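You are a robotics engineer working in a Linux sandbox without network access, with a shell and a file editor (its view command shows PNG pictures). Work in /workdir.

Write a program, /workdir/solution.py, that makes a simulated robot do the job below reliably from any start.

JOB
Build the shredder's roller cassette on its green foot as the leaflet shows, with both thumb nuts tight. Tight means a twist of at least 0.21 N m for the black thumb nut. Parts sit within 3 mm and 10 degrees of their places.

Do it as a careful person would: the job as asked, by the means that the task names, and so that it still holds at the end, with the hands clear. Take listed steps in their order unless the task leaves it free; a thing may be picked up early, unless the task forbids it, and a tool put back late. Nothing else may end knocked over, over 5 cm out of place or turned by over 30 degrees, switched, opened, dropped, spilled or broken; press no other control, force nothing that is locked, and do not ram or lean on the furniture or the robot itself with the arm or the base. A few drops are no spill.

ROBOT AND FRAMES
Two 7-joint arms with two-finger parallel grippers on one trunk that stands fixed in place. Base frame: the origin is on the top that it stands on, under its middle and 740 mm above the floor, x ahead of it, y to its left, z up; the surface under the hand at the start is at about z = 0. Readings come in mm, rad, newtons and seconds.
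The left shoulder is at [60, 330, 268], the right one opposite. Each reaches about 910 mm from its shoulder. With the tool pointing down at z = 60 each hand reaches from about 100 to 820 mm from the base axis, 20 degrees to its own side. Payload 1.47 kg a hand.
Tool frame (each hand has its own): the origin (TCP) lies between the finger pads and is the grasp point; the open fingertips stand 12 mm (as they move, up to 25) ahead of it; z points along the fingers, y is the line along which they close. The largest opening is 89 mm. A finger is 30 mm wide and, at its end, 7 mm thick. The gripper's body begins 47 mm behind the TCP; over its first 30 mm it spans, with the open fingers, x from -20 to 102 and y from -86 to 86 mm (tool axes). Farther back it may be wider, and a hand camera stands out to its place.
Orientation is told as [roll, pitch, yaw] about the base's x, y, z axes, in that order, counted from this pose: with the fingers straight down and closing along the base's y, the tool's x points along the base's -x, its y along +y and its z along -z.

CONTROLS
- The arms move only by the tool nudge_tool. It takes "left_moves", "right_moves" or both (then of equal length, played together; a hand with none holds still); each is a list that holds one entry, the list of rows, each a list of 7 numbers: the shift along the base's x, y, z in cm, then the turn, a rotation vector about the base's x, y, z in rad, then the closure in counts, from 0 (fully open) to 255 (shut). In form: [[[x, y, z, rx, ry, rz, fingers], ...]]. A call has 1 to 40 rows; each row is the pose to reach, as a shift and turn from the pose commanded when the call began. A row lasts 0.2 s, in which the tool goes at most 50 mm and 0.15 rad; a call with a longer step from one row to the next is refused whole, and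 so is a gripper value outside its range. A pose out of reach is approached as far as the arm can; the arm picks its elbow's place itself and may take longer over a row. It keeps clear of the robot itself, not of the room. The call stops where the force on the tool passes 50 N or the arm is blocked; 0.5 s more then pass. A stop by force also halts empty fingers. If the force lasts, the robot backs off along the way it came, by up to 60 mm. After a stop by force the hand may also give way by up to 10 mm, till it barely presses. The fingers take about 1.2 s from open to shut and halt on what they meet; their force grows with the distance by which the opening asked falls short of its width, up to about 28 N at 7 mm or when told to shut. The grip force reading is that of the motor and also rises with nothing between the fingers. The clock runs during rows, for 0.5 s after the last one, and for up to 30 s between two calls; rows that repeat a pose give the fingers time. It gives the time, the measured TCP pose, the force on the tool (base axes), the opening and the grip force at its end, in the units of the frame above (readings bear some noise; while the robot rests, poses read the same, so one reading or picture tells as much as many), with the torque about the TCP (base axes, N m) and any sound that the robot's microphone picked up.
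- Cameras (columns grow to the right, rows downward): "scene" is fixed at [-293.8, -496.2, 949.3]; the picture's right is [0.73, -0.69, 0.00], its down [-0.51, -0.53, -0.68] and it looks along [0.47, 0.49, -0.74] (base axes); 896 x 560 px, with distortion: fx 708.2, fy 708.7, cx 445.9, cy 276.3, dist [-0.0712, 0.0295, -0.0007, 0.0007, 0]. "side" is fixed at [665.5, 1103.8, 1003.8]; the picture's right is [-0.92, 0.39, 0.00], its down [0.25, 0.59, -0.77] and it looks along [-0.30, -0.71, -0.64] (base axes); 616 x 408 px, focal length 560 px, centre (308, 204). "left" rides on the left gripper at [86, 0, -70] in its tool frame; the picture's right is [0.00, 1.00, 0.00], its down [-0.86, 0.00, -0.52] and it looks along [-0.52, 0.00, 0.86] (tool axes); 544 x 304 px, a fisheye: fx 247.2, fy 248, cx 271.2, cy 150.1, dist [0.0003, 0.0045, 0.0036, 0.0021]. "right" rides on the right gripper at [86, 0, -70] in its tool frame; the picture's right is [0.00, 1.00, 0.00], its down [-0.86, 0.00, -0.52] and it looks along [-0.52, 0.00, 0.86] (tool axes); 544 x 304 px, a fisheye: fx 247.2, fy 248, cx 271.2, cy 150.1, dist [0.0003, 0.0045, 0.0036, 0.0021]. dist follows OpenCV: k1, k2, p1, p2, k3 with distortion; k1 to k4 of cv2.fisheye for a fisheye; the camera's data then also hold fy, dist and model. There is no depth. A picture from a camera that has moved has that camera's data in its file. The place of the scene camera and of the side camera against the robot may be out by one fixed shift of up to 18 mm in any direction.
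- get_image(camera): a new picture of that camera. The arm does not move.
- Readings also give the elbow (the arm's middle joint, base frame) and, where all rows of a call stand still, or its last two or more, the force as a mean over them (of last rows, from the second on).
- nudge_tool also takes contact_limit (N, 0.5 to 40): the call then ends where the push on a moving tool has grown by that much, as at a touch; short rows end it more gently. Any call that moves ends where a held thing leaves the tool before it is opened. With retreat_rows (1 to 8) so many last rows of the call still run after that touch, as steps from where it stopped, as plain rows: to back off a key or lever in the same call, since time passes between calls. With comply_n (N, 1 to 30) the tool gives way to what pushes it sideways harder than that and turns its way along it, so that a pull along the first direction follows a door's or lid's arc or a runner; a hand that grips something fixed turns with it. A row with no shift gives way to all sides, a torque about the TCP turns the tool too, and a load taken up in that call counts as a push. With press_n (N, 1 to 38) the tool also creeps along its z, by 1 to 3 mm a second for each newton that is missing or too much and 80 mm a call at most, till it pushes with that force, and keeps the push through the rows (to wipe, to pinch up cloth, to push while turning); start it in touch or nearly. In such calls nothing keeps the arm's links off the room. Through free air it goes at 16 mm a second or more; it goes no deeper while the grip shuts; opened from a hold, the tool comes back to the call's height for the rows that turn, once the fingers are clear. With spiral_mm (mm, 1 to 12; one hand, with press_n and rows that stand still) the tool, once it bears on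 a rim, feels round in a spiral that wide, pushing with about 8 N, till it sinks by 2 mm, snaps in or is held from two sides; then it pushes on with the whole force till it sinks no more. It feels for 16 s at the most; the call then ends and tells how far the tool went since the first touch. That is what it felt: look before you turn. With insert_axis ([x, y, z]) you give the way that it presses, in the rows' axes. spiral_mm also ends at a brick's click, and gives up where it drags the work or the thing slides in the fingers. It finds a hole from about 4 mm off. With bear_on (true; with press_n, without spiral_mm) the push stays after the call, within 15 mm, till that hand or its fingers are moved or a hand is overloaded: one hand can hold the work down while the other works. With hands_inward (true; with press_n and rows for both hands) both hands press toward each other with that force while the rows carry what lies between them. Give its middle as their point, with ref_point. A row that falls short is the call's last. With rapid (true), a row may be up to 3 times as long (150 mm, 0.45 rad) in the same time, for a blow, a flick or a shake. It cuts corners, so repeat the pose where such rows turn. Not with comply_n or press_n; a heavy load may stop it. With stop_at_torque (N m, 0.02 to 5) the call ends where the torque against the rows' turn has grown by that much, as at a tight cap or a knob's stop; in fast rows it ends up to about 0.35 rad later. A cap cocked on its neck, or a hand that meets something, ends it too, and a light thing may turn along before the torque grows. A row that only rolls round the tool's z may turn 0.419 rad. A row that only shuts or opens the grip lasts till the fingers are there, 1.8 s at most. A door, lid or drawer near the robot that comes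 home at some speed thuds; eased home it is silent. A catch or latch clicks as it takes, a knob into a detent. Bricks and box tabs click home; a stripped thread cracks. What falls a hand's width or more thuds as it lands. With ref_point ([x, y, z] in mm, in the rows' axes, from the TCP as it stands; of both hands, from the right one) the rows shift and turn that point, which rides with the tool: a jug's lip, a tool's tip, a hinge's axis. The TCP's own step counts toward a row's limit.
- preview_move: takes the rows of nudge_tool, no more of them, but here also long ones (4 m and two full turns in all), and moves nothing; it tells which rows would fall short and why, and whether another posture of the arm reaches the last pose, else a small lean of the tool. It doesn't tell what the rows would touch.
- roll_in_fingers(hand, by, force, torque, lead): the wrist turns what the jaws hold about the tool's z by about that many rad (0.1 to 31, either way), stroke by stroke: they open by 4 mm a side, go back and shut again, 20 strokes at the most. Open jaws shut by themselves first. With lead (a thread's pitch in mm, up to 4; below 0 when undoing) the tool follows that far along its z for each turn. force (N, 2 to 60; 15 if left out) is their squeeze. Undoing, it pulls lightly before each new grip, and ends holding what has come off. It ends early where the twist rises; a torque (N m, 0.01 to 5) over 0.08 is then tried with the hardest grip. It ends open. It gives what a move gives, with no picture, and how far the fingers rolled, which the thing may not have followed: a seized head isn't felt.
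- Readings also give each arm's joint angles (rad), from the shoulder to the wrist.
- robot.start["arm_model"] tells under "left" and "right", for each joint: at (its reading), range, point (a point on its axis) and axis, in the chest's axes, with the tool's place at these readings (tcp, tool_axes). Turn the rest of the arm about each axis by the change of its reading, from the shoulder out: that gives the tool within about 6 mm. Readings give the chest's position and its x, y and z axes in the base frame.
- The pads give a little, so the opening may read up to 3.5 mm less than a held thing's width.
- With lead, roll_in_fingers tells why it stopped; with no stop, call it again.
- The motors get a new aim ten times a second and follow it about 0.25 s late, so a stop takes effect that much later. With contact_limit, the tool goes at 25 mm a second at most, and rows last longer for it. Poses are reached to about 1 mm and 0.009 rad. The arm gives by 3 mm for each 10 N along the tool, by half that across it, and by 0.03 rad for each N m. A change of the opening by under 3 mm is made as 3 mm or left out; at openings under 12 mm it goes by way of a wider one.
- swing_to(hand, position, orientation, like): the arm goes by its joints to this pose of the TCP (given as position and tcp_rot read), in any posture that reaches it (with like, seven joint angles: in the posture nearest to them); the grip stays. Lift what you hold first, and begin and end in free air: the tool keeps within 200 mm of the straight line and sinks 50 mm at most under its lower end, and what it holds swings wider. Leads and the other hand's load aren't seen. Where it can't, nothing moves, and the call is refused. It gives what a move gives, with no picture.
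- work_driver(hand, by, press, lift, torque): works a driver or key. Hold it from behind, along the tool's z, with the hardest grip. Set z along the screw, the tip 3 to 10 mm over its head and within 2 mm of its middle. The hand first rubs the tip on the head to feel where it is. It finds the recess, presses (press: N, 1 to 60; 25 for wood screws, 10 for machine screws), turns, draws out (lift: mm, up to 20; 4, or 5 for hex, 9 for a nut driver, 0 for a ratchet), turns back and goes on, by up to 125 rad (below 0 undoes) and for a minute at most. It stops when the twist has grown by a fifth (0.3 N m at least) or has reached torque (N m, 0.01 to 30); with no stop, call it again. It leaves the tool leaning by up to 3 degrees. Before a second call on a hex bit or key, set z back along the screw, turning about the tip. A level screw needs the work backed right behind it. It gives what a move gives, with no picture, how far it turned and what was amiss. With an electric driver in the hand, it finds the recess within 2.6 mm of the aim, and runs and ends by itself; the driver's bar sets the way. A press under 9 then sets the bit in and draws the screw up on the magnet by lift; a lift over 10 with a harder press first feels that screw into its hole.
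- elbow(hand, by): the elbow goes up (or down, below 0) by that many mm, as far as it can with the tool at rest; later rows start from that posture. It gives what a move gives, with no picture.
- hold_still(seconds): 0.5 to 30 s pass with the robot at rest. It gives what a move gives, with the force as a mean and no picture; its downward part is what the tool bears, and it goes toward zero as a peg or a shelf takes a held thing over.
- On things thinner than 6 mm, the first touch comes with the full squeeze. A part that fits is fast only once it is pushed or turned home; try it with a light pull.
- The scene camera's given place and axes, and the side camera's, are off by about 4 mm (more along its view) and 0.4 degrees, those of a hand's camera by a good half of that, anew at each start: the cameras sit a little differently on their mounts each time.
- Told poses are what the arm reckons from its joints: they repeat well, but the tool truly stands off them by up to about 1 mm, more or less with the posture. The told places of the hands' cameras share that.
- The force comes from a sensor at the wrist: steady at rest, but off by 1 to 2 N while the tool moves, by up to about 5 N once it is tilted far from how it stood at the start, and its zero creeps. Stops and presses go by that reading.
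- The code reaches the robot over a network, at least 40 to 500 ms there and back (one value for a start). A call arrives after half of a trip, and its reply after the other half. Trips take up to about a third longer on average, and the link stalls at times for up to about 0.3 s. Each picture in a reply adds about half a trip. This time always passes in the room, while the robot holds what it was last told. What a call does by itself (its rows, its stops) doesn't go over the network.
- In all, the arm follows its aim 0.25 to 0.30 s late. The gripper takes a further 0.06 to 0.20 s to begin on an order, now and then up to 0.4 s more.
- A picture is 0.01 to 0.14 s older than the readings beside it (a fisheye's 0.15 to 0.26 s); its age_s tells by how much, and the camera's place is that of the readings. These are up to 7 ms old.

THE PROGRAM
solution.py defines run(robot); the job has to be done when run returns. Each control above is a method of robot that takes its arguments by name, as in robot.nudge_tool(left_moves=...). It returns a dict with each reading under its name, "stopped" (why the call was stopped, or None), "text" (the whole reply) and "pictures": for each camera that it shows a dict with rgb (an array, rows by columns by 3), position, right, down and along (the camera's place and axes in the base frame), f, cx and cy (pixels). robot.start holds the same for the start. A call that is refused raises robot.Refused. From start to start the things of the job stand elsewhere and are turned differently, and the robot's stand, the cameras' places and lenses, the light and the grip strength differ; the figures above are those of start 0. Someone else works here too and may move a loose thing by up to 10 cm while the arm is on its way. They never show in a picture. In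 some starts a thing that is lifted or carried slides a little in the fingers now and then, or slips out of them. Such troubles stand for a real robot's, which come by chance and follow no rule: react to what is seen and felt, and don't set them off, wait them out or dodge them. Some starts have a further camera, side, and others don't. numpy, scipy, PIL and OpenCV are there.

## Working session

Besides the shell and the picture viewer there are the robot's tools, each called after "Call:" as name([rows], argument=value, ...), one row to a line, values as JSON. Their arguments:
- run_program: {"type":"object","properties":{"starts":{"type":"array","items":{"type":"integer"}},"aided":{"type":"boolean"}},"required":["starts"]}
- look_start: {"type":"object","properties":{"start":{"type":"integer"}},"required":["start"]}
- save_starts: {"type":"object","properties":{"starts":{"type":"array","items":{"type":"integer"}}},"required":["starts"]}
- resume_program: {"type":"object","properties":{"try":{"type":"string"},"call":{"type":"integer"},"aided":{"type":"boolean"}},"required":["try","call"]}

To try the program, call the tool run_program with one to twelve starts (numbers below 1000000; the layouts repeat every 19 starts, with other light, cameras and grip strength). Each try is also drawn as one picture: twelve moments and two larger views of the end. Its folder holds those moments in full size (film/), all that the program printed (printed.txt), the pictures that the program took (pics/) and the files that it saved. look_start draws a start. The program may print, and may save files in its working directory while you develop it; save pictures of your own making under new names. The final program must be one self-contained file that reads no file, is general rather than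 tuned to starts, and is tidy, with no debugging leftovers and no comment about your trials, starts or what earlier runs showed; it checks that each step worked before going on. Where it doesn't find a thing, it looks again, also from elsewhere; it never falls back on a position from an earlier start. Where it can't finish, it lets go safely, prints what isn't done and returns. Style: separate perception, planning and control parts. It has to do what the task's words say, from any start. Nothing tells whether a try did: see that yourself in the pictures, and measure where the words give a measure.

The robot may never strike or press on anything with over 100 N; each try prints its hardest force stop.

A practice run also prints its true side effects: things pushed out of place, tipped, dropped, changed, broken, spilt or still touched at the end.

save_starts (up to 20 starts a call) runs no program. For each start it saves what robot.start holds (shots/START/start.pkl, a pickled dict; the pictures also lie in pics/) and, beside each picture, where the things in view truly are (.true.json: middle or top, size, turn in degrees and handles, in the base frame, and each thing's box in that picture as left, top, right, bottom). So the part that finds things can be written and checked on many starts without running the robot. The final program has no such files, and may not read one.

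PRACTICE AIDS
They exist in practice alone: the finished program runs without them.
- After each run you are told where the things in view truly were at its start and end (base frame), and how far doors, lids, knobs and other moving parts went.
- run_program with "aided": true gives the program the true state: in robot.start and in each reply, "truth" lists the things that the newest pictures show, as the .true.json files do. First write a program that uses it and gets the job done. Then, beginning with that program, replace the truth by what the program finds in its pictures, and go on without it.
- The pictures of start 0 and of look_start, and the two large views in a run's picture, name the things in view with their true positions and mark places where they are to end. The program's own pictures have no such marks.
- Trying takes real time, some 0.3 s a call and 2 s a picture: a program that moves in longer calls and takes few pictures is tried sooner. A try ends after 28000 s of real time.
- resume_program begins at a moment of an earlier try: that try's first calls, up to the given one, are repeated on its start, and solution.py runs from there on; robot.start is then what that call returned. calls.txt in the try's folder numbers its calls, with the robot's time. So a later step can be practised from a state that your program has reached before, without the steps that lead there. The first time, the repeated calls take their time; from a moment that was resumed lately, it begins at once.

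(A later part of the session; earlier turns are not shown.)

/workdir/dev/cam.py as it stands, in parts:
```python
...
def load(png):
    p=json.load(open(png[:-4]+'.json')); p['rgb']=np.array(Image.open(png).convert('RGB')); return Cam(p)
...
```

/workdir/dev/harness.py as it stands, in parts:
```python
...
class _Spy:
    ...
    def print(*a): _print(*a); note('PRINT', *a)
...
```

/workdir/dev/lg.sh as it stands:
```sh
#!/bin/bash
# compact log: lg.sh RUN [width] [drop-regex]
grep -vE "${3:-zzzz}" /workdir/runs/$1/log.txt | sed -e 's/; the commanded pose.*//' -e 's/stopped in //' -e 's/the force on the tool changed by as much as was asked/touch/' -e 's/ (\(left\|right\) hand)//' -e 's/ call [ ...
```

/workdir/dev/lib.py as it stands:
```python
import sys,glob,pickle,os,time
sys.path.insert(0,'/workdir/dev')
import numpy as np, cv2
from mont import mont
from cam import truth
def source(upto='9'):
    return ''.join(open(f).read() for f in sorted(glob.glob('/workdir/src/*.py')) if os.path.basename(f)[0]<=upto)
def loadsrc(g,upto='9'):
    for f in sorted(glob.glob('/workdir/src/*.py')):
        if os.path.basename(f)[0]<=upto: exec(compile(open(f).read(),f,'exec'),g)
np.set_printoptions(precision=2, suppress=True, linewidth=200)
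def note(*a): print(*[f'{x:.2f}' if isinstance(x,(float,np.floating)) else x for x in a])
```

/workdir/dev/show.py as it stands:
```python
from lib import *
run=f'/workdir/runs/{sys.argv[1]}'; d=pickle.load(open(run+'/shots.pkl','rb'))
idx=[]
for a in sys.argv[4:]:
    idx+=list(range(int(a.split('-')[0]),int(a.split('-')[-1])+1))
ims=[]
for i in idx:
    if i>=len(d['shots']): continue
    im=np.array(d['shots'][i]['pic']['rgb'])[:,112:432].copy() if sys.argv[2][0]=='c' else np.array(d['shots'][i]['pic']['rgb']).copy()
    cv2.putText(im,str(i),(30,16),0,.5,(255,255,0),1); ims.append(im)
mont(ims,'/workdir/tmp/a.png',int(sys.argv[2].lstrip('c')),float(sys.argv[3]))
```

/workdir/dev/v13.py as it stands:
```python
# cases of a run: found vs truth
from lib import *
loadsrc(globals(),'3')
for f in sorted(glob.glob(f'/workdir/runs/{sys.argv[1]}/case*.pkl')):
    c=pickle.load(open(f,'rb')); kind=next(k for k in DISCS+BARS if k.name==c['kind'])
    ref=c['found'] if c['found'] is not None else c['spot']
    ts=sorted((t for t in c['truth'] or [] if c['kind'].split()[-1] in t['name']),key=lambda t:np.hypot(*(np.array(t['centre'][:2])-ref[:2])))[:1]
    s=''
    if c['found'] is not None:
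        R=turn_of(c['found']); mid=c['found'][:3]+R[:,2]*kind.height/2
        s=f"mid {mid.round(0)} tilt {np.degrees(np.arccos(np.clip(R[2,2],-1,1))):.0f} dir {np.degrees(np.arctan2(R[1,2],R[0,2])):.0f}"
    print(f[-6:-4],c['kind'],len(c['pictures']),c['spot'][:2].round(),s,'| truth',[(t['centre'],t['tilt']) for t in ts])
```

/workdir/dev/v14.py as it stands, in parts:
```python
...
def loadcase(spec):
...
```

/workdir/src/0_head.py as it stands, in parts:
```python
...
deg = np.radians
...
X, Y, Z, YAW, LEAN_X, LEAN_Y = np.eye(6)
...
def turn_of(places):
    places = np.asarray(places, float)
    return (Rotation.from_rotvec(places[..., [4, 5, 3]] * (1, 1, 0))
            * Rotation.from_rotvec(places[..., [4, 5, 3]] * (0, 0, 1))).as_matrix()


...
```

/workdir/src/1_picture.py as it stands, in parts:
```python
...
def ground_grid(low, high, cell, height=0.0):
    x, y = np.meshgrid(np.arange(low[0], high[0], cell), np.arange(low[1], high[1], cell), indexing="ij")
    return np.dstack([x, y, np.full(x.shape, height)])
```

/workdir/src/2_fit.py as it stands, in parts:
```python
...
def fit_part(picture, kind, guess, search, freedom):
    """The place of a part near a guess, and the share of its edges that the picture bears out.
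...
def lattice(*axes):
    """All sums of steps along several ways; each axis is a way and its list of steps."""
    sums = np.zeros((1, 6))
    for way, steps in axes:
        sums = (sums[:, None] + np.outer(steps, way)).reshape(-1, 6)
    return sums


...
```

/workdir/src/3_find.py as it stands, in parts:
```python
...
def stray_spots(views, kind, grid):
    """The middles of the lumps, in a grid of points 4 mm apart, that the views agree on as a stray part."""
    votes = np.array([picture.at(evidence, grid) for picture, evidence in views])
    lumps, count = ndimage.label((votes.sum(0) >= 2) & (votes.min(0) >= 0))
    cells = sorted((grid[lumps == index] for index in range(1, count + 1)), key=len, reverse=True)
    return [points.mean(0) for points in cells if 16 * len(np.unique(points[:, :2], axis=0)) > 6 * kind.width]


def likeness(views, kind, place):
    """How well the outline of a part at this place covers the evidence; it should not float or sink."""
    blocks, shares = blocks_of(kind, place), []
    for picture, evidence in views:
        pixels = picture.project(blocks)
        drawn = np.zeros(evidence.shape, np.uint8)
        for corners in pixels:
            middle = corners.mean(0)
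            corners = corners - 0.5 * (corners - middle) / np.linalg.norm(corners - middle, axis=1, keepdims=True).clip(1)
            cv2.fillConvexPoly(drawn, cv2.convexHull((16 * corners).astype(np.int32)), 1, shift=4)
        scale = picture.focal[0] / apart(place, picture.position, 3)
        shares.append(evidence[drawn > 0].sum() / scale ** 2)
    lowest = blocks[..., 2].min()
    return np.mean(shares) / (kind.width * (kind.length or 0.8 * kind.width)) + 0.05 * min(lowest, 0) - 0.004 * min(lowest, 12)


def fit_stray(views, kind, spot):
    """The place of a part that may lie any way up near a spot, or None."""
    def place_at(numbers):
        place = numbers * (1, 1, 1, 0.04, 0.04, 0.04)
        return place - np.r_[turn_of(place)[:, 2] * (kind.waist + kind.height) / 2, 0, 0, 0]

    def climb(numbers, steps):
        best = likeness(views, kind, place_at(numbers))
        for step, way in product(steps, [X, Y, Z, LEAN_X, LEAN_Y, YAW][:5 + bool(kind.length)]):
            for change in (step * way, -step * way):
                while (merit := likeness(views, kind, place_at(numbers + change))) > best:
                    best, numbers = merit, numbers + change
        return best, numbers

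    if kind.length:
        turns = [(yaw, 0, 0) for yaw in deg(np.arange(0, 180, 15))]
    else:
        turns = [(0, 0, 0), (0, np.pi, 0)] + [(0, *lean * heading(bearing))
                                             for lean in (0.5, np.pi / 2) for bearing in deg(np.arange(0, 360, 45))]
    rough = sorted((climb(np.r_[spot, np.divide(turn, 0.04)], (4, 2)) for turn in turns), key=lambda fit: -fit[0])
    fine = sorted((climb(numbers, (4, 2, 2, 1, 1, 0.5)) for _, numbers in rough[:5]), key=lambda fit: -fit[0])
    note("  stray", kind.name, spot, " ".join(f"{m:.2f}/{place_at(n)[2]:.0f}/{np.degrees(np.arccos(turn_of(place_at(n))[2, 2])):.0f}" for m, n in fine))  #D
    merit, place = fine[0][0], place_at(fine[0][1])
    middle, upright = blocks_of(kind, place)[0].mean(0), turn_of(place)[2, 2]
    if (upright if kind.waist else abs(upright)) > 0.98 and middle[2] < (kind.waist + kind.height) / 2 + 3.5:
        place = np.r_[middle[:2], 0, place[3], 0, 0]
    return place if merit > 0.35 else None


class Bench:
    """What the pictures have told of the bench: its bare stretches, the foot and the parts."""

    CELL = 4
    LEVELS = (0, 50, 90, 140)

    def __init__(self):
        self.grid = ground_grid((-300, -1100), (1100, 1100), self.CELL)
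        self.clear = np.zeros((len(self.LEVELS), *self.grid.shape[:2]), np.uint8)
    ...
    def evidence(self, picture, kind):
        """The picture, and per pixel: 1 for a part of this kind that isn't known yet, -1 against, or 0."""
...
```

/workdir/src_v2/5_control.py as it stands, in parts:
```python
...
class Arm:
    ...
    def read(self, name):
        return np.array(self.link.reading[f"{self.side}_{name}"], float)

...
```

```bash
cd /workdir && bash dev/lg.sh 031_start1 700 'truth|pic |carry|in hand|preview|parked|stop |CASE|lowered' | tail -n +4; python3 dev/v13.py 031_start1
```

```text
STEP end plate 0 96 211.90| closer [306.35 -457.7 0 0.25 0 0] [306.35 -457.7 24.05 -1.32 0] 66 2.17| grip 49.9 25.5 [-0.05 -0.4 0.05 0 -0.01]|DROP end plate 12 29 [79. -283. 56.]|PRINT Trying again, as (practice drop).
STEP end plate 0 96 233.80| stray end plate [397.01 -254.96 23.3] 0.93/0/0 0.93/0/0 0.93/0/0 0.92/0/0 0.92/0/nan| STRAY end plate [396.01 -255.46 0 0.1 0 0]| closer [395.67 -254.87 0 0.11 0 0] [395.67 -254.87 24.05 -1.46 0] 66 1.49| grip 49.9 27.9 [0.13 0.67 -0.15 -0.01 0]| on pins 0.80 0.96 0.42 -0.10
STEP bush 22 97 288.70| closer [447.73 468.43 0 0 0 0] [447.73 468.43 35.39 2.09 0] 39 1.49| grip 23.9 25.6 [0.57 0.47 0.21 0 0]| sound 175 heard: thud|DROP bush 18 25 [147. 86. 169.]|PRINT Trying again, as (practice drop).
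STEP bush 22 97 312.90| on pins 0.19 0.00 5.81 0.05| closer [231.72 63.69 0 0 0 0] [231.72 63.69 35.39 0.52 0] 39 2.41| grip 23.9 25.8 [-0.02 0.11 0.11 0 0]|DROP bush 3 24 [-101. 13. 68.]|PRINT Trying again, as (practice drop).
STEP bush 22 97 356.90| on pins 0.26 0.00 6.92 0.00| stray bush [223.82 72.71 13.18] 1.00/7/63 1.00/7/63 0.90/0/1 0.89/4/31 0.89/4/32| STRAY bush [228.93 65.47 7.09 0 -0.89 -0.65]| grip 23.7 25.0 [0.3 -0.6 -0.07 0 0]| righting [218.9 79.2 31.57 2.2 0.2] -0.60 5.58| stray bush [156.4 65.62 17.12] 1.21/2/15 1.21/3/24 1.21/2/14 1.21/2/14 1.20/1/5| STRAY bush [157.55 69. 2.1 0 0.25 -0.09]| grip 23.9 24.9 [-0.5 -0.42 -0.31 0 0]| righting [156.4 65.62 34.01 1.5 0] 0.26 0.51|PRINT Trying again, as the bush is no longer where it was.
STEP bush 22 97 481.30| closer [139.51 21.64 0 0 0 0] [139.51 21.64 35.39 3.14 0] 39 3.46| grip 23.9 25.6 [-0.11 -0.24 0.21 0.01 0]| on pins 0.97 1.00 -0.06 0.12
STEP bush -22 97 568.00|PRINT Trying again, as the bush is no longer where it was.
STEP bush -22 97 586.50|PRINT Trying again, as the bush is no longer where it was.
STEP bush -22 97 645.40|PRINT Trying again, as the bush is no longer where it was.
STEP bush -22 97 711.10|PRINT Trying again, as the bush is no longer where it was.
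STEP bush -22 97 785.50|PRINT Trying again, as the bush is no longer where it was.
STEP bush -22 97 849.80|PRINT Trying again, as the bush is no longer where it was.
STEP bush -22 97 911.10| closer [520.78 136.65 0 0 0 0] [518.27 137.32 39.41 -0.26 -0.44] 39 31.49| grip 23.9 25.3 [0.33 -0.72 0.29 0 0]| closer [414.86 -167.22 0 -0.36 0 0] [414.86 -167.22 35.39 -1.67 0] 39 1.38| grip 26.0 27.9 [0.04 0.22 0.21 0 0]|DROP bush 12 19 [100 -69. 157.]|PRINT Trying again, as (practice drop).
STEP bush -22 97 1015.10| on pins 0.17 0.00 6.48 -0.01| stray bush [389.46 -27.27 25.55] 0.74/4/11 0.73/5/12 0.73/5/13 0.73/5/11 0.73/5/13| STRAY bush [387.56 -28.35 4.3 0 -0.01 -0.19]| grip 23.9 25.0 [0.25 -0.54 -0.57 0 0]| righting [390.65 -28.46 38.47 -0.03 0.4] 0.59 5.16| stray bush [401.56 -163.91 13.43] 1.09/7/62 1.09/7/63 1.07/7/55 1.07/7/54 1.03/6/50| STRAY bush [392.68 -161.48 7.02 0 0.31 1.03]| grip 23.9 25.4 [0.24 -0.01 0.48 0 -0.01]| righting [404.96 -165.19 31.82 -3.43 -0.2] 0.88 1.68| closer [401.86 -183.12 0 0 0 0] [401.86 -183.12 35.39 -1.83 0] 39 1.40| grip 23.9 25.0 [-0.46 -0.08 -0.29 0 0]| sound 735 heard: thud|DROP bush 17 22 [89. -64. 168.]|PRINT Trying again, as (practi
00 gear cover 4 [ 365. -236.] mid [ 365. -236.    4.] tilt 0 dir 0 | truth [([363.0, -236.0, 4.0], 0)]
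01 end plate 4 [ 396. -254.] mid [ 396. -255.    5.] tilt 0 dir 0 | truth [([393.0, -255.0, 5.0], 0)]
02 bush 4 [332.  51.]  | truth [([232.0, 64.0, 9.0], 0)]
03 bush 4 [224.  73.] mid [224.  72.  11.] tilt 63 dir 126 | truth [([224.0, 72.0, 11.0], 66)]
04 bush 2 [157.  66.] mid [157.  67.  11.] tilt 15 dir -109 | truth [([156.0, 65.0, 9.0], 0)]
05 bush 4 [332.  51.]  | truth [([139.0, 22.0, 9.0], 0)]
06 bush 4 [332.  51.]  | truth [([139.0, 22.0, 9.0], 0)]
07 bush 4 [332.  51.]  | truth [([330.0, 72.0, 106.0], 0)]
08 bush 4 [332.  51.]  | truth [([330.0, 72.0, 106.0], 0)]
09 bush 4 [332.  51.]  | truth [([330.0, 72.0, 106.0], 0)]
10 bush 4 [332.  51.]  | truth [([330.0, 72.0, 106.0], 0)]
11 bush 4 [332.  51.]  | truth [([330.0, 72.0, 106.0], 0)]
12 bush 4 [332.  51.]  | truth [([330.0, 72.0, 106.0], 0)]
13 bush 4 [386. -30.] mid [386. -28.  13.] tilt 11 dir 178 | truth [([381.0, -29.0, 11.0], 24)]
14 bush 4 [ 401. -165.] mid [ 400. -164.   11.] tilt 62 dir -17 | truth [([398.0, -164.0, 11.0], 66)]
```

```bash
cd /workdir && bash dev/lg.sh 031_start3 600 'truth|pic |carry|in hand|preview|parked|stop |CASE|lowered|closer' | tail -n +4; python3 dev/v13.py 031_start3
```

```text
STEP end plate 0 96 198.70| on pins 0.14 0.10 26.81 0.01| grip 50.0 21.8 [-0.13 0.51 -0.55 0 0]| on pins 0.90 0.96 0.58 0.19
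STEP bush 22 97 260.90| grip 24.0 20.4 [-0.4 -0.15 0.51 0 0]|DROP bush 5 16 [148. -31. 79.]|PRINT Trying again, as (practice drop).
STEP bush 22 97 278.20| grip 24.0 20.0 [-0.36 0.09 -0.21 0 0]| grip 23.5 20.1 [0.75 -0.04 0.31 0 0]| sound 190 heard: thud|DROP bush 11 19 [-14. 235. 169.]|PRINT Trying again, as (practice drop).
STEP bush 22 97 351.80| stray bush [379.35 290.95 11.81] 1.01/7/66 1.00/6/49 0.99/5/46 0.98/19/176 0.97/-0/0| STRAY bush [370.26 293.02 7.37 0 0.24 1.13]| grip 23.5 19.6 [-0.4 0.6 0.27 0 0]| righting [384. 290.1 30.33 2.93 -0.4] 0.76 1.97| stray bush [559.12 461.62 14.11] 1.10/7/64 1.10/7/64 1.10/7/57 1.10/7/57 1.01/1/5| STRAY bush [549.56 460.21 7.21 0 -0.13 1.11]| grip 24.0 19.5 [-0.46 0.27 0.29 0 -0.01]| righting [562.56 461.73 31.51 3.26 -0.2] 0.90 1.75| stray bush [594.09 469.62 15.85] 1.19/3/18 1.19/2/15 1.18/3/18 1.18/3/18 1.18/4/25| STRAY bush [597.75 470.59 2.55 0 0.07 -0.31]| grip 24
STEP bush -22 97 553.80| grip 24.0 20.3 [-0.1 0.25 0.31 -0.01 0]| sound 342 heard: thud|DROP bush 11 19 [168. -27. 157.]|PRINT Trying again, as (practice drop).
STEP bush -22 97 603.60| grip 25.1 22.0 [-0.55 -0.18 0.21 0 0]|PRINT Trying again, as the bush is no longer where it was.
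STEP bush -22 97 696.30| stray bush [501.18 293.95 12.83] 1.02/7/66 1.02/7/59 1.01/7/56 0.93/0/2 0.90/5/33| STRAY bush [496.31 286.24 7.27 0 -0.95 0.64]| grip 24.0 19.1 [0.44 -0.07 -0.36 0 -0.01]| righting [506.36 301.17 30.26 4.12 -0.4] 0.75 1.46| stray bush [557.78 475.52 16.07] 1.15/3/18 1.15/3/18 1.15/3/18 1.15/3/18 1.15/3/17| STRAY bush [561.31 477.82 3.25 0 0.17 -0.27]| grip 24.0 21.0 [-0.28 0.18 0.24 -0.01 0]| righting [557.78 475.52 34.96 3.2 0] -0.28 0.28| stray bush [504.2 492.98 16.65] 1.21/3/17 1.21/3/17 1.21/3/18 1.20/3/20 1.19/4/21| STRAY bush [507.57 495.2 2.77 0 0.17 -0.25]| gr
STEP bush -22 97 929.60| stray bush [467.64 511.63 16.54] 1.08/3/15 1.08/3/16 1.08/3/18 1.08/3/17 1.08/3/19| STRAY bush [471.11 512.17 2.51 0 0.04 -0.26]| grip 24.0 19.9 [-0.2 0.56 -0.03 0 0]| righting [466.9 511.04 33.93 3.82 0.2] -0.03 0.42| stray bush [425.97 497.69 15.97] 0.93/3/20 0.93/3/20 0.92/2/16 0.92/4/27 0.92/4/27| STRAY bush [430.64 497.08 2.82 0 -0.05 -0.35]| grip 24.0 19.3 [0.03 0.21 -0.16 0 0]| righting [425.97 497.69 34.36 3.27 0] -0.35 0.47| grip 24.0 19.7 [-0.11 -0.52 -0.29 0 0]|DROP bush 3 27 [83. 438. 67.]|PRINT Trying again, as (practice drop).
STEP bush -22 97 1075.40| stray bush [444.02 524.21 11.6] 0.95/19/177 0.93/7/66 0.92/6/52 0.92/7/66 0.89/0/1| STRAY bush [444. 523.89 19.08 0 3.2 -0.06]| grip 24.0 20.1 [-0.17 -0.1 0.59 0 0.01]| righting [450.07 524.6 30.91 3.12 -0.6] 0.90 23.37| stray bush [448.3 549.3 14.42] 1.11/7/62 1.11/7/61 1.11/7/62 1.11/7/64 1.09/7/67| STRAY bush [438.46 548.05 7.05 0 -0.11 1.07]| grip 24.0 19.9 [0.64 -0.2 0.05 0 0]| righting [455.96 549.9 30.35 3.25 -0.4] 0.68 1.00| grip 24.0 19.5 [-0.02 0.1 -0.09 0 0]| on pins 0.92 1.00 0.05 0.17
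STEP thumb nut 75 106 1241.40| grip 28.1 18.2 [0.36 0.43 0.1 0 0.01]|DROP thumb nut 9 21 [113. 12. 65.]|PRINT Trying again, as (practice drop).
STEP thumb nut 75 106 1256.80| on pins 0.10 0.00 11.67 -0.01| stray thumb nut [441.41 63.58 16.39] 1.05/0/0 1.03/3/21 1.03/3/19 1.03/3/21 1.03/3/21| STRAY thumb nut [441.41 63.58 0 0 0 0]| grip 28.1 17.6 [0 -0.65 0.5 -0.01 0]|DROP thumb nut 7 15 [111. 13. 133.]|PRINT Trying again, as (practice drop).
STEP thumb nut 75 106 1303.70| on pins 0.07 0.00 11.81 0.00| grip 28.1 19.1 [-0.25 0.35 0.1 0 0]| at top 114.55
STEP thumb nut -75 106 1360.10| grip 27.5 21.6 [0.11 -0.01 0.2 0 0]| grip 28.1 17.7 [0.21 0.23 0 0 0]|DROP thumb nut 6 23 [132. 26. 65.]|PRINT Trying again, as (practice drop).
STEP thumb nut -75 106 1398.60| on pins 0.16 0.00 12.93 0.04| stray thumb nut [459.39 74.36 16.64] 1.04/0/1 1.03/2/14 1.01/3/21 1.01/3/22 1.01/3/21| STRAY thumb nut [458.89 74.36 0 0 0 0]| grip 28.1 17.9 [-0.27 0.08 -0.1 0 0]| sound 872 heard: thud|DROP thumb nut 13 16 [32. -50 166.]|PRINT Trying again, as (practice drop).
STEP thumb nut -75 106 1449.10| on pins 0.09 0.00 14.25 0.00| stray thumb nut [401.16 189.17 16.49] 0.68/15/93 0.67/15/91 0.60/11/71 0.59/11/70 0.58/14/89| STRAY thumb nut [408.94 182.66 15.18 0 -0.99 -1.29]| grip 27.5 19.3 [0.27 0.45 0 0 0]| righting [406.23 184.75 36.7 2.49 -0.2] -0.60 21.40| stray thumb nut [409.2 493.09 16.35] 1.05/0/0 1.04/2/12 1.04/2/13 1.04/2/12 1.04/3/20| STRAY thumb nut [409.2 493.09 0 0 0 0]| grip 28.1 21.4 [0.11 0.23 -0.2 0 0]| at top 114.06|PRINT The cassette is built and both thumb nuts are tight.|PRINT sim 1580 s, real 1509 s, cpu 198 s, 953 calls, 233 pics|
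00 end plate 4 [331.  50.]  | truth [([248.0, -145.0, 5.0], 0)]
01 bush 4 [331.  50.]  | truth [([478.0, 18.0, 9.0], 0)]
02 bush 4 [378. 290.] mid [378. 291.  11.] tilt 66 dir -12 | truth [([379.0, 291.0, 9.0], 180)]
03 bush 4 [559. 461.] mid [558. 461.  11.] tilt 64 dir 7 | truth [([557.0, 461.0, 11.0], 66)]
04 bush 4 [600. 464.] mid [595. 470.  11.] tilt 18 dir -167 | truth [([593.0, 470.0, 9.0], 0)]
05 bush 4 [509. 485.] mid [508. 488.   9.] tilt 0 dir 0 | truth [([507.0, 488.0, 9.0], 0)]
06 bush 4 [331.  50.]  | truth [([330.0, 72.0, 106.0], 0)]
07 bush 3 [501. 293.] mid [501. 293.  11.] tilt 66 dir 56 | truth [([500.0, 293.0, 11.0], 66)]
08 bush 4 [556. 476.] mid [559. 476.  12.] tilt 18 dir -147 | truth [([557.0, 475.0, 9.0], 0)]
09 bush 4 [504. 492.] mid [505. 494.  11.] tilt 17 dir -147 | truth [([503.0, 493.0, 9.0], 0)]
10 bush 4 [511. 485.] mid [513. 487.  12.] tilt 21 dir -151 | truth [([511.0, 486.0, 9.0], 0)]
11 bush 4 [471. 510.] mid [469. 512.  11.] tilt 15 dir -171 | truth [([467.0, 512.0, 9.0], 0)]
12 bush 4 [427. 498.] mid [428. 497.  11.] tilt 20 dir 173 | truth [([425.0, 498.0, 9.0], 0)]
13 bush 4 [444. 524.] mid [444. 524.  10.] tilt 177 dir 89 | truth []
14 bush 4 [448. 549.] mid [446. 549.  11.] tilt 62 dir 6 | truth [([446.0, 549.0, 11.0], 66)]
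15 thumb nut 4 [440.  64.] mid [441.  64.   9.] tilt 0 dir 0 | truth []
16 thumb nut 4 [331.  50.]  | truth []
17 thumb nut 4 [459.  75.] mid [459.  74.   9.] tilt 0 dir 0 | truth []
18 thumb nut 4 [331.  50.]  | truth []
19 thumb nut 4 [400. 192.] mid [402. 188.  15.] tilt 93 dir 142 | truth []
20 thumb nut 4 [409. 492.] mid [409. 493.   9.] tilt 0 dir 0 | truth []
```

```bash
cd /workdir && bash dev/lg.sh 031_start1 420 'carry|in hand|preview|stop |lowered' | sed -n '5,6p;9,11p'; 
```

```text
STEP end plate 0 96 233.80|#36|#37|#38| truth green end plate [393.0, -255.0, 5.0] 96.00 0 tcp [396.6 -254.1 175.1]|#39| truth green end plate [393.0, -255.0, 5.0] 96.00 0 tcp [396.1 -253.8 174.8]|#40| truth green end plate [393.0, -255.0, 5.0] 96.00 0 tcp [396.1 -252.8 175.2]|#41| truth green end plate [393.0, -255.0, 5.0] 96.00 0 tcp [396. -254.1 175.1]| stray end plate [397.01 -254.96 23.3] 0.93/0/0 0.93/0/0 0.93/
STEP bush 22 97 288.70| parked right True [277.7 -640.9]|#45| truth bronze bush [447.0, 469.0, 9.0] 170.00 0 tcp [450.2 471.5 97.7]| closer [447.73 468.43 0 0 0 0] [447.73 468.43 35.39 2.09 0] 39 1.49| grip 23.9 25.6 [0.57 0.47 0.21 0 0]| sound 175 heard: thud|DROP bush 18 25 [147. 86. 169.]|PRINT Trying again, as (practice drop).
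STEP bush 22 97 481.30|#72|#73|#74| truth green end plate [330.0, 50.0, 101.0] 90.00 0 tcp [331.3 50.4 175.2]|#75| truth green end plate [330.0, 50.0, 101.0] 90.00 0 tcp [331.8 51. 174.6]|#76| truth green end plate [330.0, 50.0, 101.0] 90.00 0 tcp [331.7 51. 175.4]|#77| truth green end plate [330.0, 50.0, 101.0] 90.00 0 tcp [331.4 50.6 174.7]| CASE 6 False|#78|#79|#80|#81|#82|#83|#84|#85|#86| truth bronze bush [139.0
STEP bush -22 97 568.00| parked left True [277.5 642.2]|#89|PRINT Trying again, as the bush is no longer where it was.
STEP bush -22 97 586.50|#90| truth blue spacer [384.0, -73.0, 6.0] -112.00 0 tcp [390 -70 259.9]|#91|#92| truth green end plate [330.0, 50.0, 101.0] 90.00 0 tcp [332.2 50.6 175.4]|#93| truth green end plate [330.0, 50.0, 101.0] 90.00 0 tcp [331.9 50.3 174.5]|#94| truth green end plate [330.0, 50.0, 101.0] 90.00 0 tcp [331.1 51. 175.2]|#95| truth green end plate [330.0, 50.0, 101.0] 90.00 0 tcp [331.6 50.6 174.9]| CAS
```

```bash
cd /workdir/dev && python3 show.py 031_start1 f3 0.9 46-48 89-91 2>/dev/null || python3 show.py 031_start1 3 0.9 46-48 89-91
```

```text
(no output)
```

View /workdir/tmp/a.png

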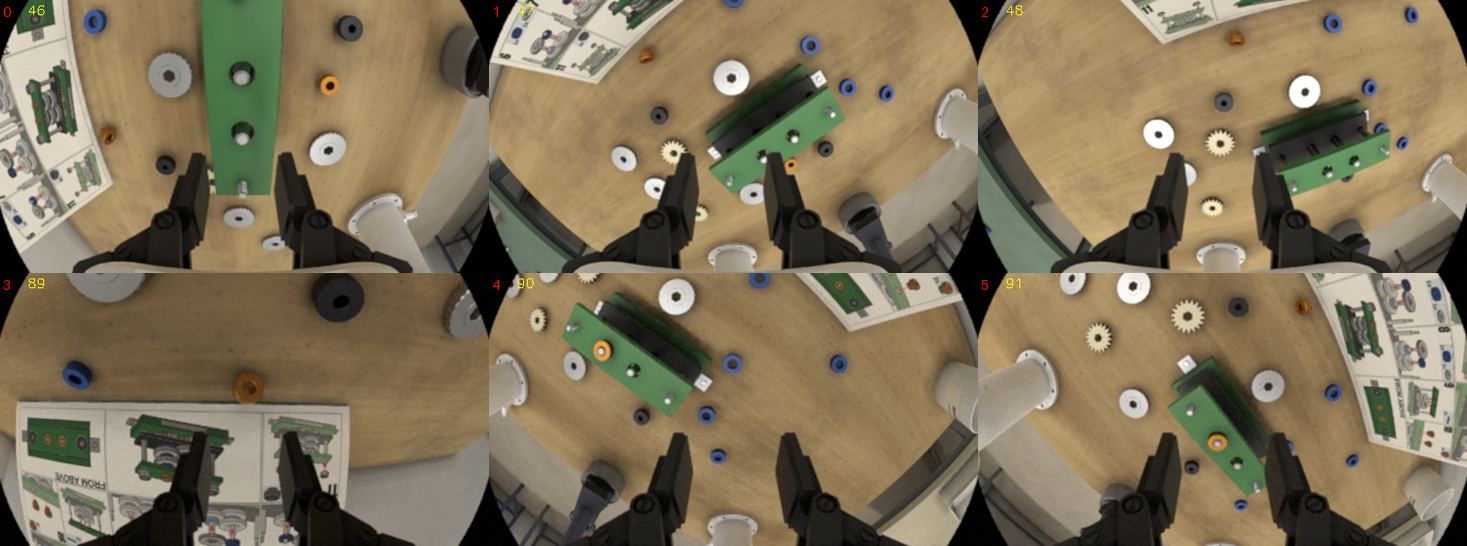

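```bash
cd /workdir && python3 - <<'E'
import pickle,glob,numpy as np
np.set_printoptions(precision=0,suppress=True,linewidth=200)
for run in sorted(glob.glob('runs/0[23]*')):
    try: d=pickle.load(open(run+'/shots.pkl','rb')); C=d['calls']
    except Exception: continue
    steps=[l.split() for l in open(run+'/log.txt') if l.startswith('STEP')]
    for i,c in enumerate(C):
        if c['stopped'] and 'left the tool' in c['stopped']:
            side='left' if 'left hand' in c['stopped'] else 'right'
            st=[s for s in steps if float(s[-1])<=c['time']]
            print(run[5:],' '.join(st[-1][1:-1]) if st else '',c['stopped'][11:18],np.array(C[i-1][side+'_position']),'->',np.array(c[side+'_position']),'dt %.1f'%(c['time']-C[i-1]['time']))
E
grep -l "no longer in the hand\|left the fingers" runs/0[23]*/printed.txt
```

```text
022_start0 ring 22 39 row 5 ( [385. 449.  24.] -> [384. 448. 141.] dt 1.5
022_start0 ring -22 50 row 5 ( [590. 296.  23.] -> [589. 297. 146.] dt 1.6
022_start0 ring -22 72 row 17  [588. 295.  24.] -> [563. 222. 334.] dt 4.1
022_start4 gear -22 18 row 19  [147. 210.  29.] -> [342. 258. 240.] dt 5.3
022_start4 gear -22 18 row 12  [310. 231.  24.] -> [332. 161. 165.] dt 3.0
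024_start0 gear cover 0 31 row 15  [ 329. -205.   23.] -> [ 431. -157.  139.] dt 4.2
025_start4 end plate 0 96 row 6 ( [ 613. -161.   25.] -> [ 574. -154.   56.] dt 2.7
026_start2 gear -22 18 row 12  [218. 314.  28.] -> [302. 547.  60.] dt 3.3
027_start12 gear -22 18 row 16  [337. 524.  24.] -> [327. 232.  73.] dt 4.4
027_start12 spacer -22 83 row 8 ( [ 258. -256.   29.] -> [ 380. -243.   61.] dt 2.9
027_start13 ring -22 50 row 6 ( [354. 538.  24.] -> [358. 505.  55.] dt 2.1
027_start13 ring -22 50 row 29  [354. 537.  23.] -> [339.  81. 156.] dt 6.8
027_start13 spacer -22 61 row 21  [ 290. -128.   26.] -> [319.  75. 159.] dt 5.2
027_start13 bush -22 97 row 18  [278. 440.  36.] -> [459. 100.  68.] dt 4.4
027_start2 ring 22 61 row 15  [348. 302.  23.] -> [312. 180. 157.] dt 4.1
030_start1 end plate 0 96 row 6 ( [ 306. -458.   24.] -> [ 335. -435.   56.] dt 1.9
031_start1 gear cover 0 31 row 5 ( [ 364. -235.   24.] -> [ 379. -224.   56.] dt 1.8
runs/024_start4/printed.txt
```

```bash
cd /workdir/dev && cat > v16.py <<'E'
from v14 import *
for run in sys.argv[1:]:
    last=None
    for f in sorted(glob.glob(f'/workdir/runs/{run}/case*.pkl')):
        c,b,ps,kind,t=loadcase(f'{run}:{f[-6:-4]}')
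        if c['found'] is None: continue
        if run.endswith('start8') and 5<int(f[-6:-4])<50 and int(f[-6:-4])%7!=1: continue
        R=turn_of(c['found']); mid=c['found'][:3]+R[:,2]*kind.height/2
        guess=np.r_[mid[:2],0,c['found'][3],0,0]; out=[]
        for p in ps:
            steps=np.arange(-6,6.1,1.5); turns=deg(np.arange(-30,30,4)) if kind.hexagon else [0]
            pl,ag=fit_part(p,kind,guess,lattice((X,steps),(Y,steps),(YAW,turns)),np.array([5*X,5*Y,.1*YAW])); out.append([*pl[:2],ag])
        out=np.array(out)
        print(run[-6:],f[-6:-4],kind.name,'truth',t and (t['centre'][2],t['tilt']),'found %.0f'%np.degrees(np.arccos(np.clip(R[2,2],-1,1))),out[:,2],'spread %.1f'%np.linalg.norm(out[:,:2]-out[:,:2].mean(0),axis=1).mean())
E
python3 v16.py 031_start1 031_start3 031_start6 031_start8
```

```text
start1 00 gear cover truth (4.0, 0) found 0 [0.8  0.88 0.92 0.87] spread 0.2
start1 01 end plate truth (5.0, 0) found 0 [0.93 0.93 0.94 0.89] spread 0.4
start1 03 bush truth (11.0, 66) found 63 [0.49 0.48 0.55 0.55] spread 1.5
start1 04 bush truth (9.0, 0) found 15 [1.   0.98] spread 0.3
start1 13 bush truth (11.0, 24) found 11 [0.42 0.63 0.77 0.6 ] spread 0.8
start1 14 bush truth (11.0, 66) found 62 [0.63 0.49 0.62 0.61] spread 2.9
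start3 02 bush truth (9.0, 180) found 66 [0.81 0.79 0.75 0.79] spread 3.0
start3 03 bush truth (11.0, 66) found 64 [0.6  0.62 0.72 0.58] spread 2.9
start3 04 bush truth (9.0, 0) found 18 [1.   0.98 0.96 0.98] spread 0.5
start3 05 bush truth (9.0, 0) found 0 [1.   1.   0.94 0.92] spread 0.3
start3 07 bush truth (11.0, 66) found 66 [0.53 0.54 0.58] spread 2.2
start3 08 bush truth (9.0, 0) found 18 [0.98 0.98 0.96 1.  ] spread 0.5
start3 09 bush truth (9.0, 0) found 17 [0.96 0.98 0.96 1.  ] spread 0.4
start3 10 bush truth (9.0, 0) found 21 [1.   0.98 0.98 1.  ] spread 0.2
start3 11 bush truth (9.0, 0) found 15 [0.94 0.96 0.98 1.  ] spread 0.4
start3 12 bush truth (9.0, 0) found 20 [1.   0.96 1.   1.  ] spread 0.4
start3 13 bush truth None found 177 [0.8  0.7  0.81 0.81] spread 2.7
start3 14 bush truth (11.0, 66) found 62 [0.6  0.68 0.58 0.59] spread 3.0
start3 15 thumb nut truth None found 0 [0.98 0.96 0.96 0.92] spread 0.3
start3 17 thumb nut truth None found 0 [0.96 0.96 0.92 0.94] spread 0.3
start3 19 thumb nut truth None found 93 [0.46 0.44 0.5  0.5 ] spread 4.2
start3 20 thumb nut truth None found 0 [0.96 0.96 0.92 0.96] spread 0.3
start6 00 end plate truth (5.0, 0) found 0 [0.99 0.99 1.   0.99] spread 0.2
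start6 01 bush truth (9.0, 180) found 178 [0.87 0.62 0.63 0.74] spread 3.0
start6 02 bush truth (11.0, 66) found 64 [0.64 0.57 0.49 0.51] spread 3.3
start6 03 bush truth (9.0, 0) found 17 [1.   0.98 1.   0.98] spread 0.4
start6 04 bush truth (9.0, 0) found 22 [0.98 1.   1.  ] spread 0.4
start6 05 bush truth (9.0, 0) found 20 [0.96 1.  ] spread 0.2
start8 00 gear cover truth (4.0, 0) found 0 [0.75 0.87 0.87 0.89] spread 0.3
start8 01 end plate truth (5.0, 0) found 0 [0.98 0.91 0.94 0.95] spread 0.1
start8 02 bush truth (11.0, 66) found 67 [0.53 0.47 0.52] spread 4.1
start8 03 bush truth (9.0, 0) found 21 [1.   1.   1.   0.98] spread 0.4
start8 04 bush truth (9.0, 0) found 12 [0.98 0.98 1.   1.  ] spread 0.4
start8 05 bush truth (9.0, 0) found 16 [0.98 1.   1.   0.98] spread 0.3
start8 08 bush truth (9.0, 0) found 15 [1.   1.   0.98 1.  ] spread 0.2
start8 15 bush truth (9.0, 0) found 19 [1.   0.98 1.   1.  ] spread 0.4
start8 22 bush truth (11.0, 66) found 61 [0.61 0.55 0.57 0.66] spread 3.1
start8 29 bush truth (9.0, 0) found 16 [1.   1.   1.   0.98] spread 0.3
start8 36 bush truth (9.0, 0) found 17 [0.94 0.96 0.98 0.96] spread 0.3
start8 43 bush truth (9.0, 0) found 18 [0.98 0.98 1.   0.96] spread 0.5
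start8 50 bush truth (115.0, 0) found 4 [0.15 0.28 0.19 0.05] spread 6.2
start8 51 bush truth (9.0, 0) found 0 [1.   1.   1.   0.98] spread 0.4
```

```bash
cd /workdir/dev && cat > v17.py <<'E'
from v14 import *
import v14
src=open('/workdir/src/3_find.py').read()
cases=['031_start1:3','031_start1:4','031_start1:13','031_start1:14','031_start3:2','031_start3:3','031_start3:4','031_start3:7','031_start3:13','031_start3:14','031_start6:1','031_start6:2','031_start6:3','031_start8:2','031_start8:3','031_start8:22','031_start8:50','031_start3:15','031_start3:19']
L=[loadcase(s) for s in cases]
print('truth ',*['%4s'%(t['tilt'] if t else '?') for c,b,ps,k,t in L])
for sh in (0.5,0.1,-0.3,-0.6):
    g=vars(v14); g['note']=lambda *a:None
    fn=src[src.index('def likeness'):src.index('class Bench')].replace('corners - 0.5 * (','corners - %f * ('%sh).replace('> 0.98 and','> 2 and'); exec(fn,g)
    o=[]
    for c,b,ps,kind,t in L:
        views=[b.evidence(p,kind) for p in ps]
        grid = np.stack([ground_grid(c['spot'][:2] - 110, c['spot'][:2] + 110, 4, z) for z in range(2, 135, 4)])
        pl=g['fit_stray'](views,kind,stray_spots(views,kind,grid)[0]); o.append(np.degrees(np.arccos(np.clip(turn_of(pl)[2,2],-1,1))))
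    print('%5.1f '%sh,*['%4.0f'%x for x in o])
E
python3 v17.py; python3 v14.py 031_start3:19 031_start1:13 031_start3:2 031_start3:15
```

```text
truth    66    0   24   66  180   66    0   66    ?   66  180   66    0   66    0   66    0    ?    ?
  0.5    63   15   11   62   66   64   18   66  177   62  178   64   17   67   21   61    4    0   93
  0.1    67    5   13   68  175   64   11   67  180   64  178   67    7   67    5   67    3    0   92
 -0.3    68    2    8   70  177   68    3   66  176   69  179   67    9   67    0   68    9    0   88
 -0.6    68    5   12   71  175   75    2   67  180   68  178   68    2   71    5   69    6   44   86
```

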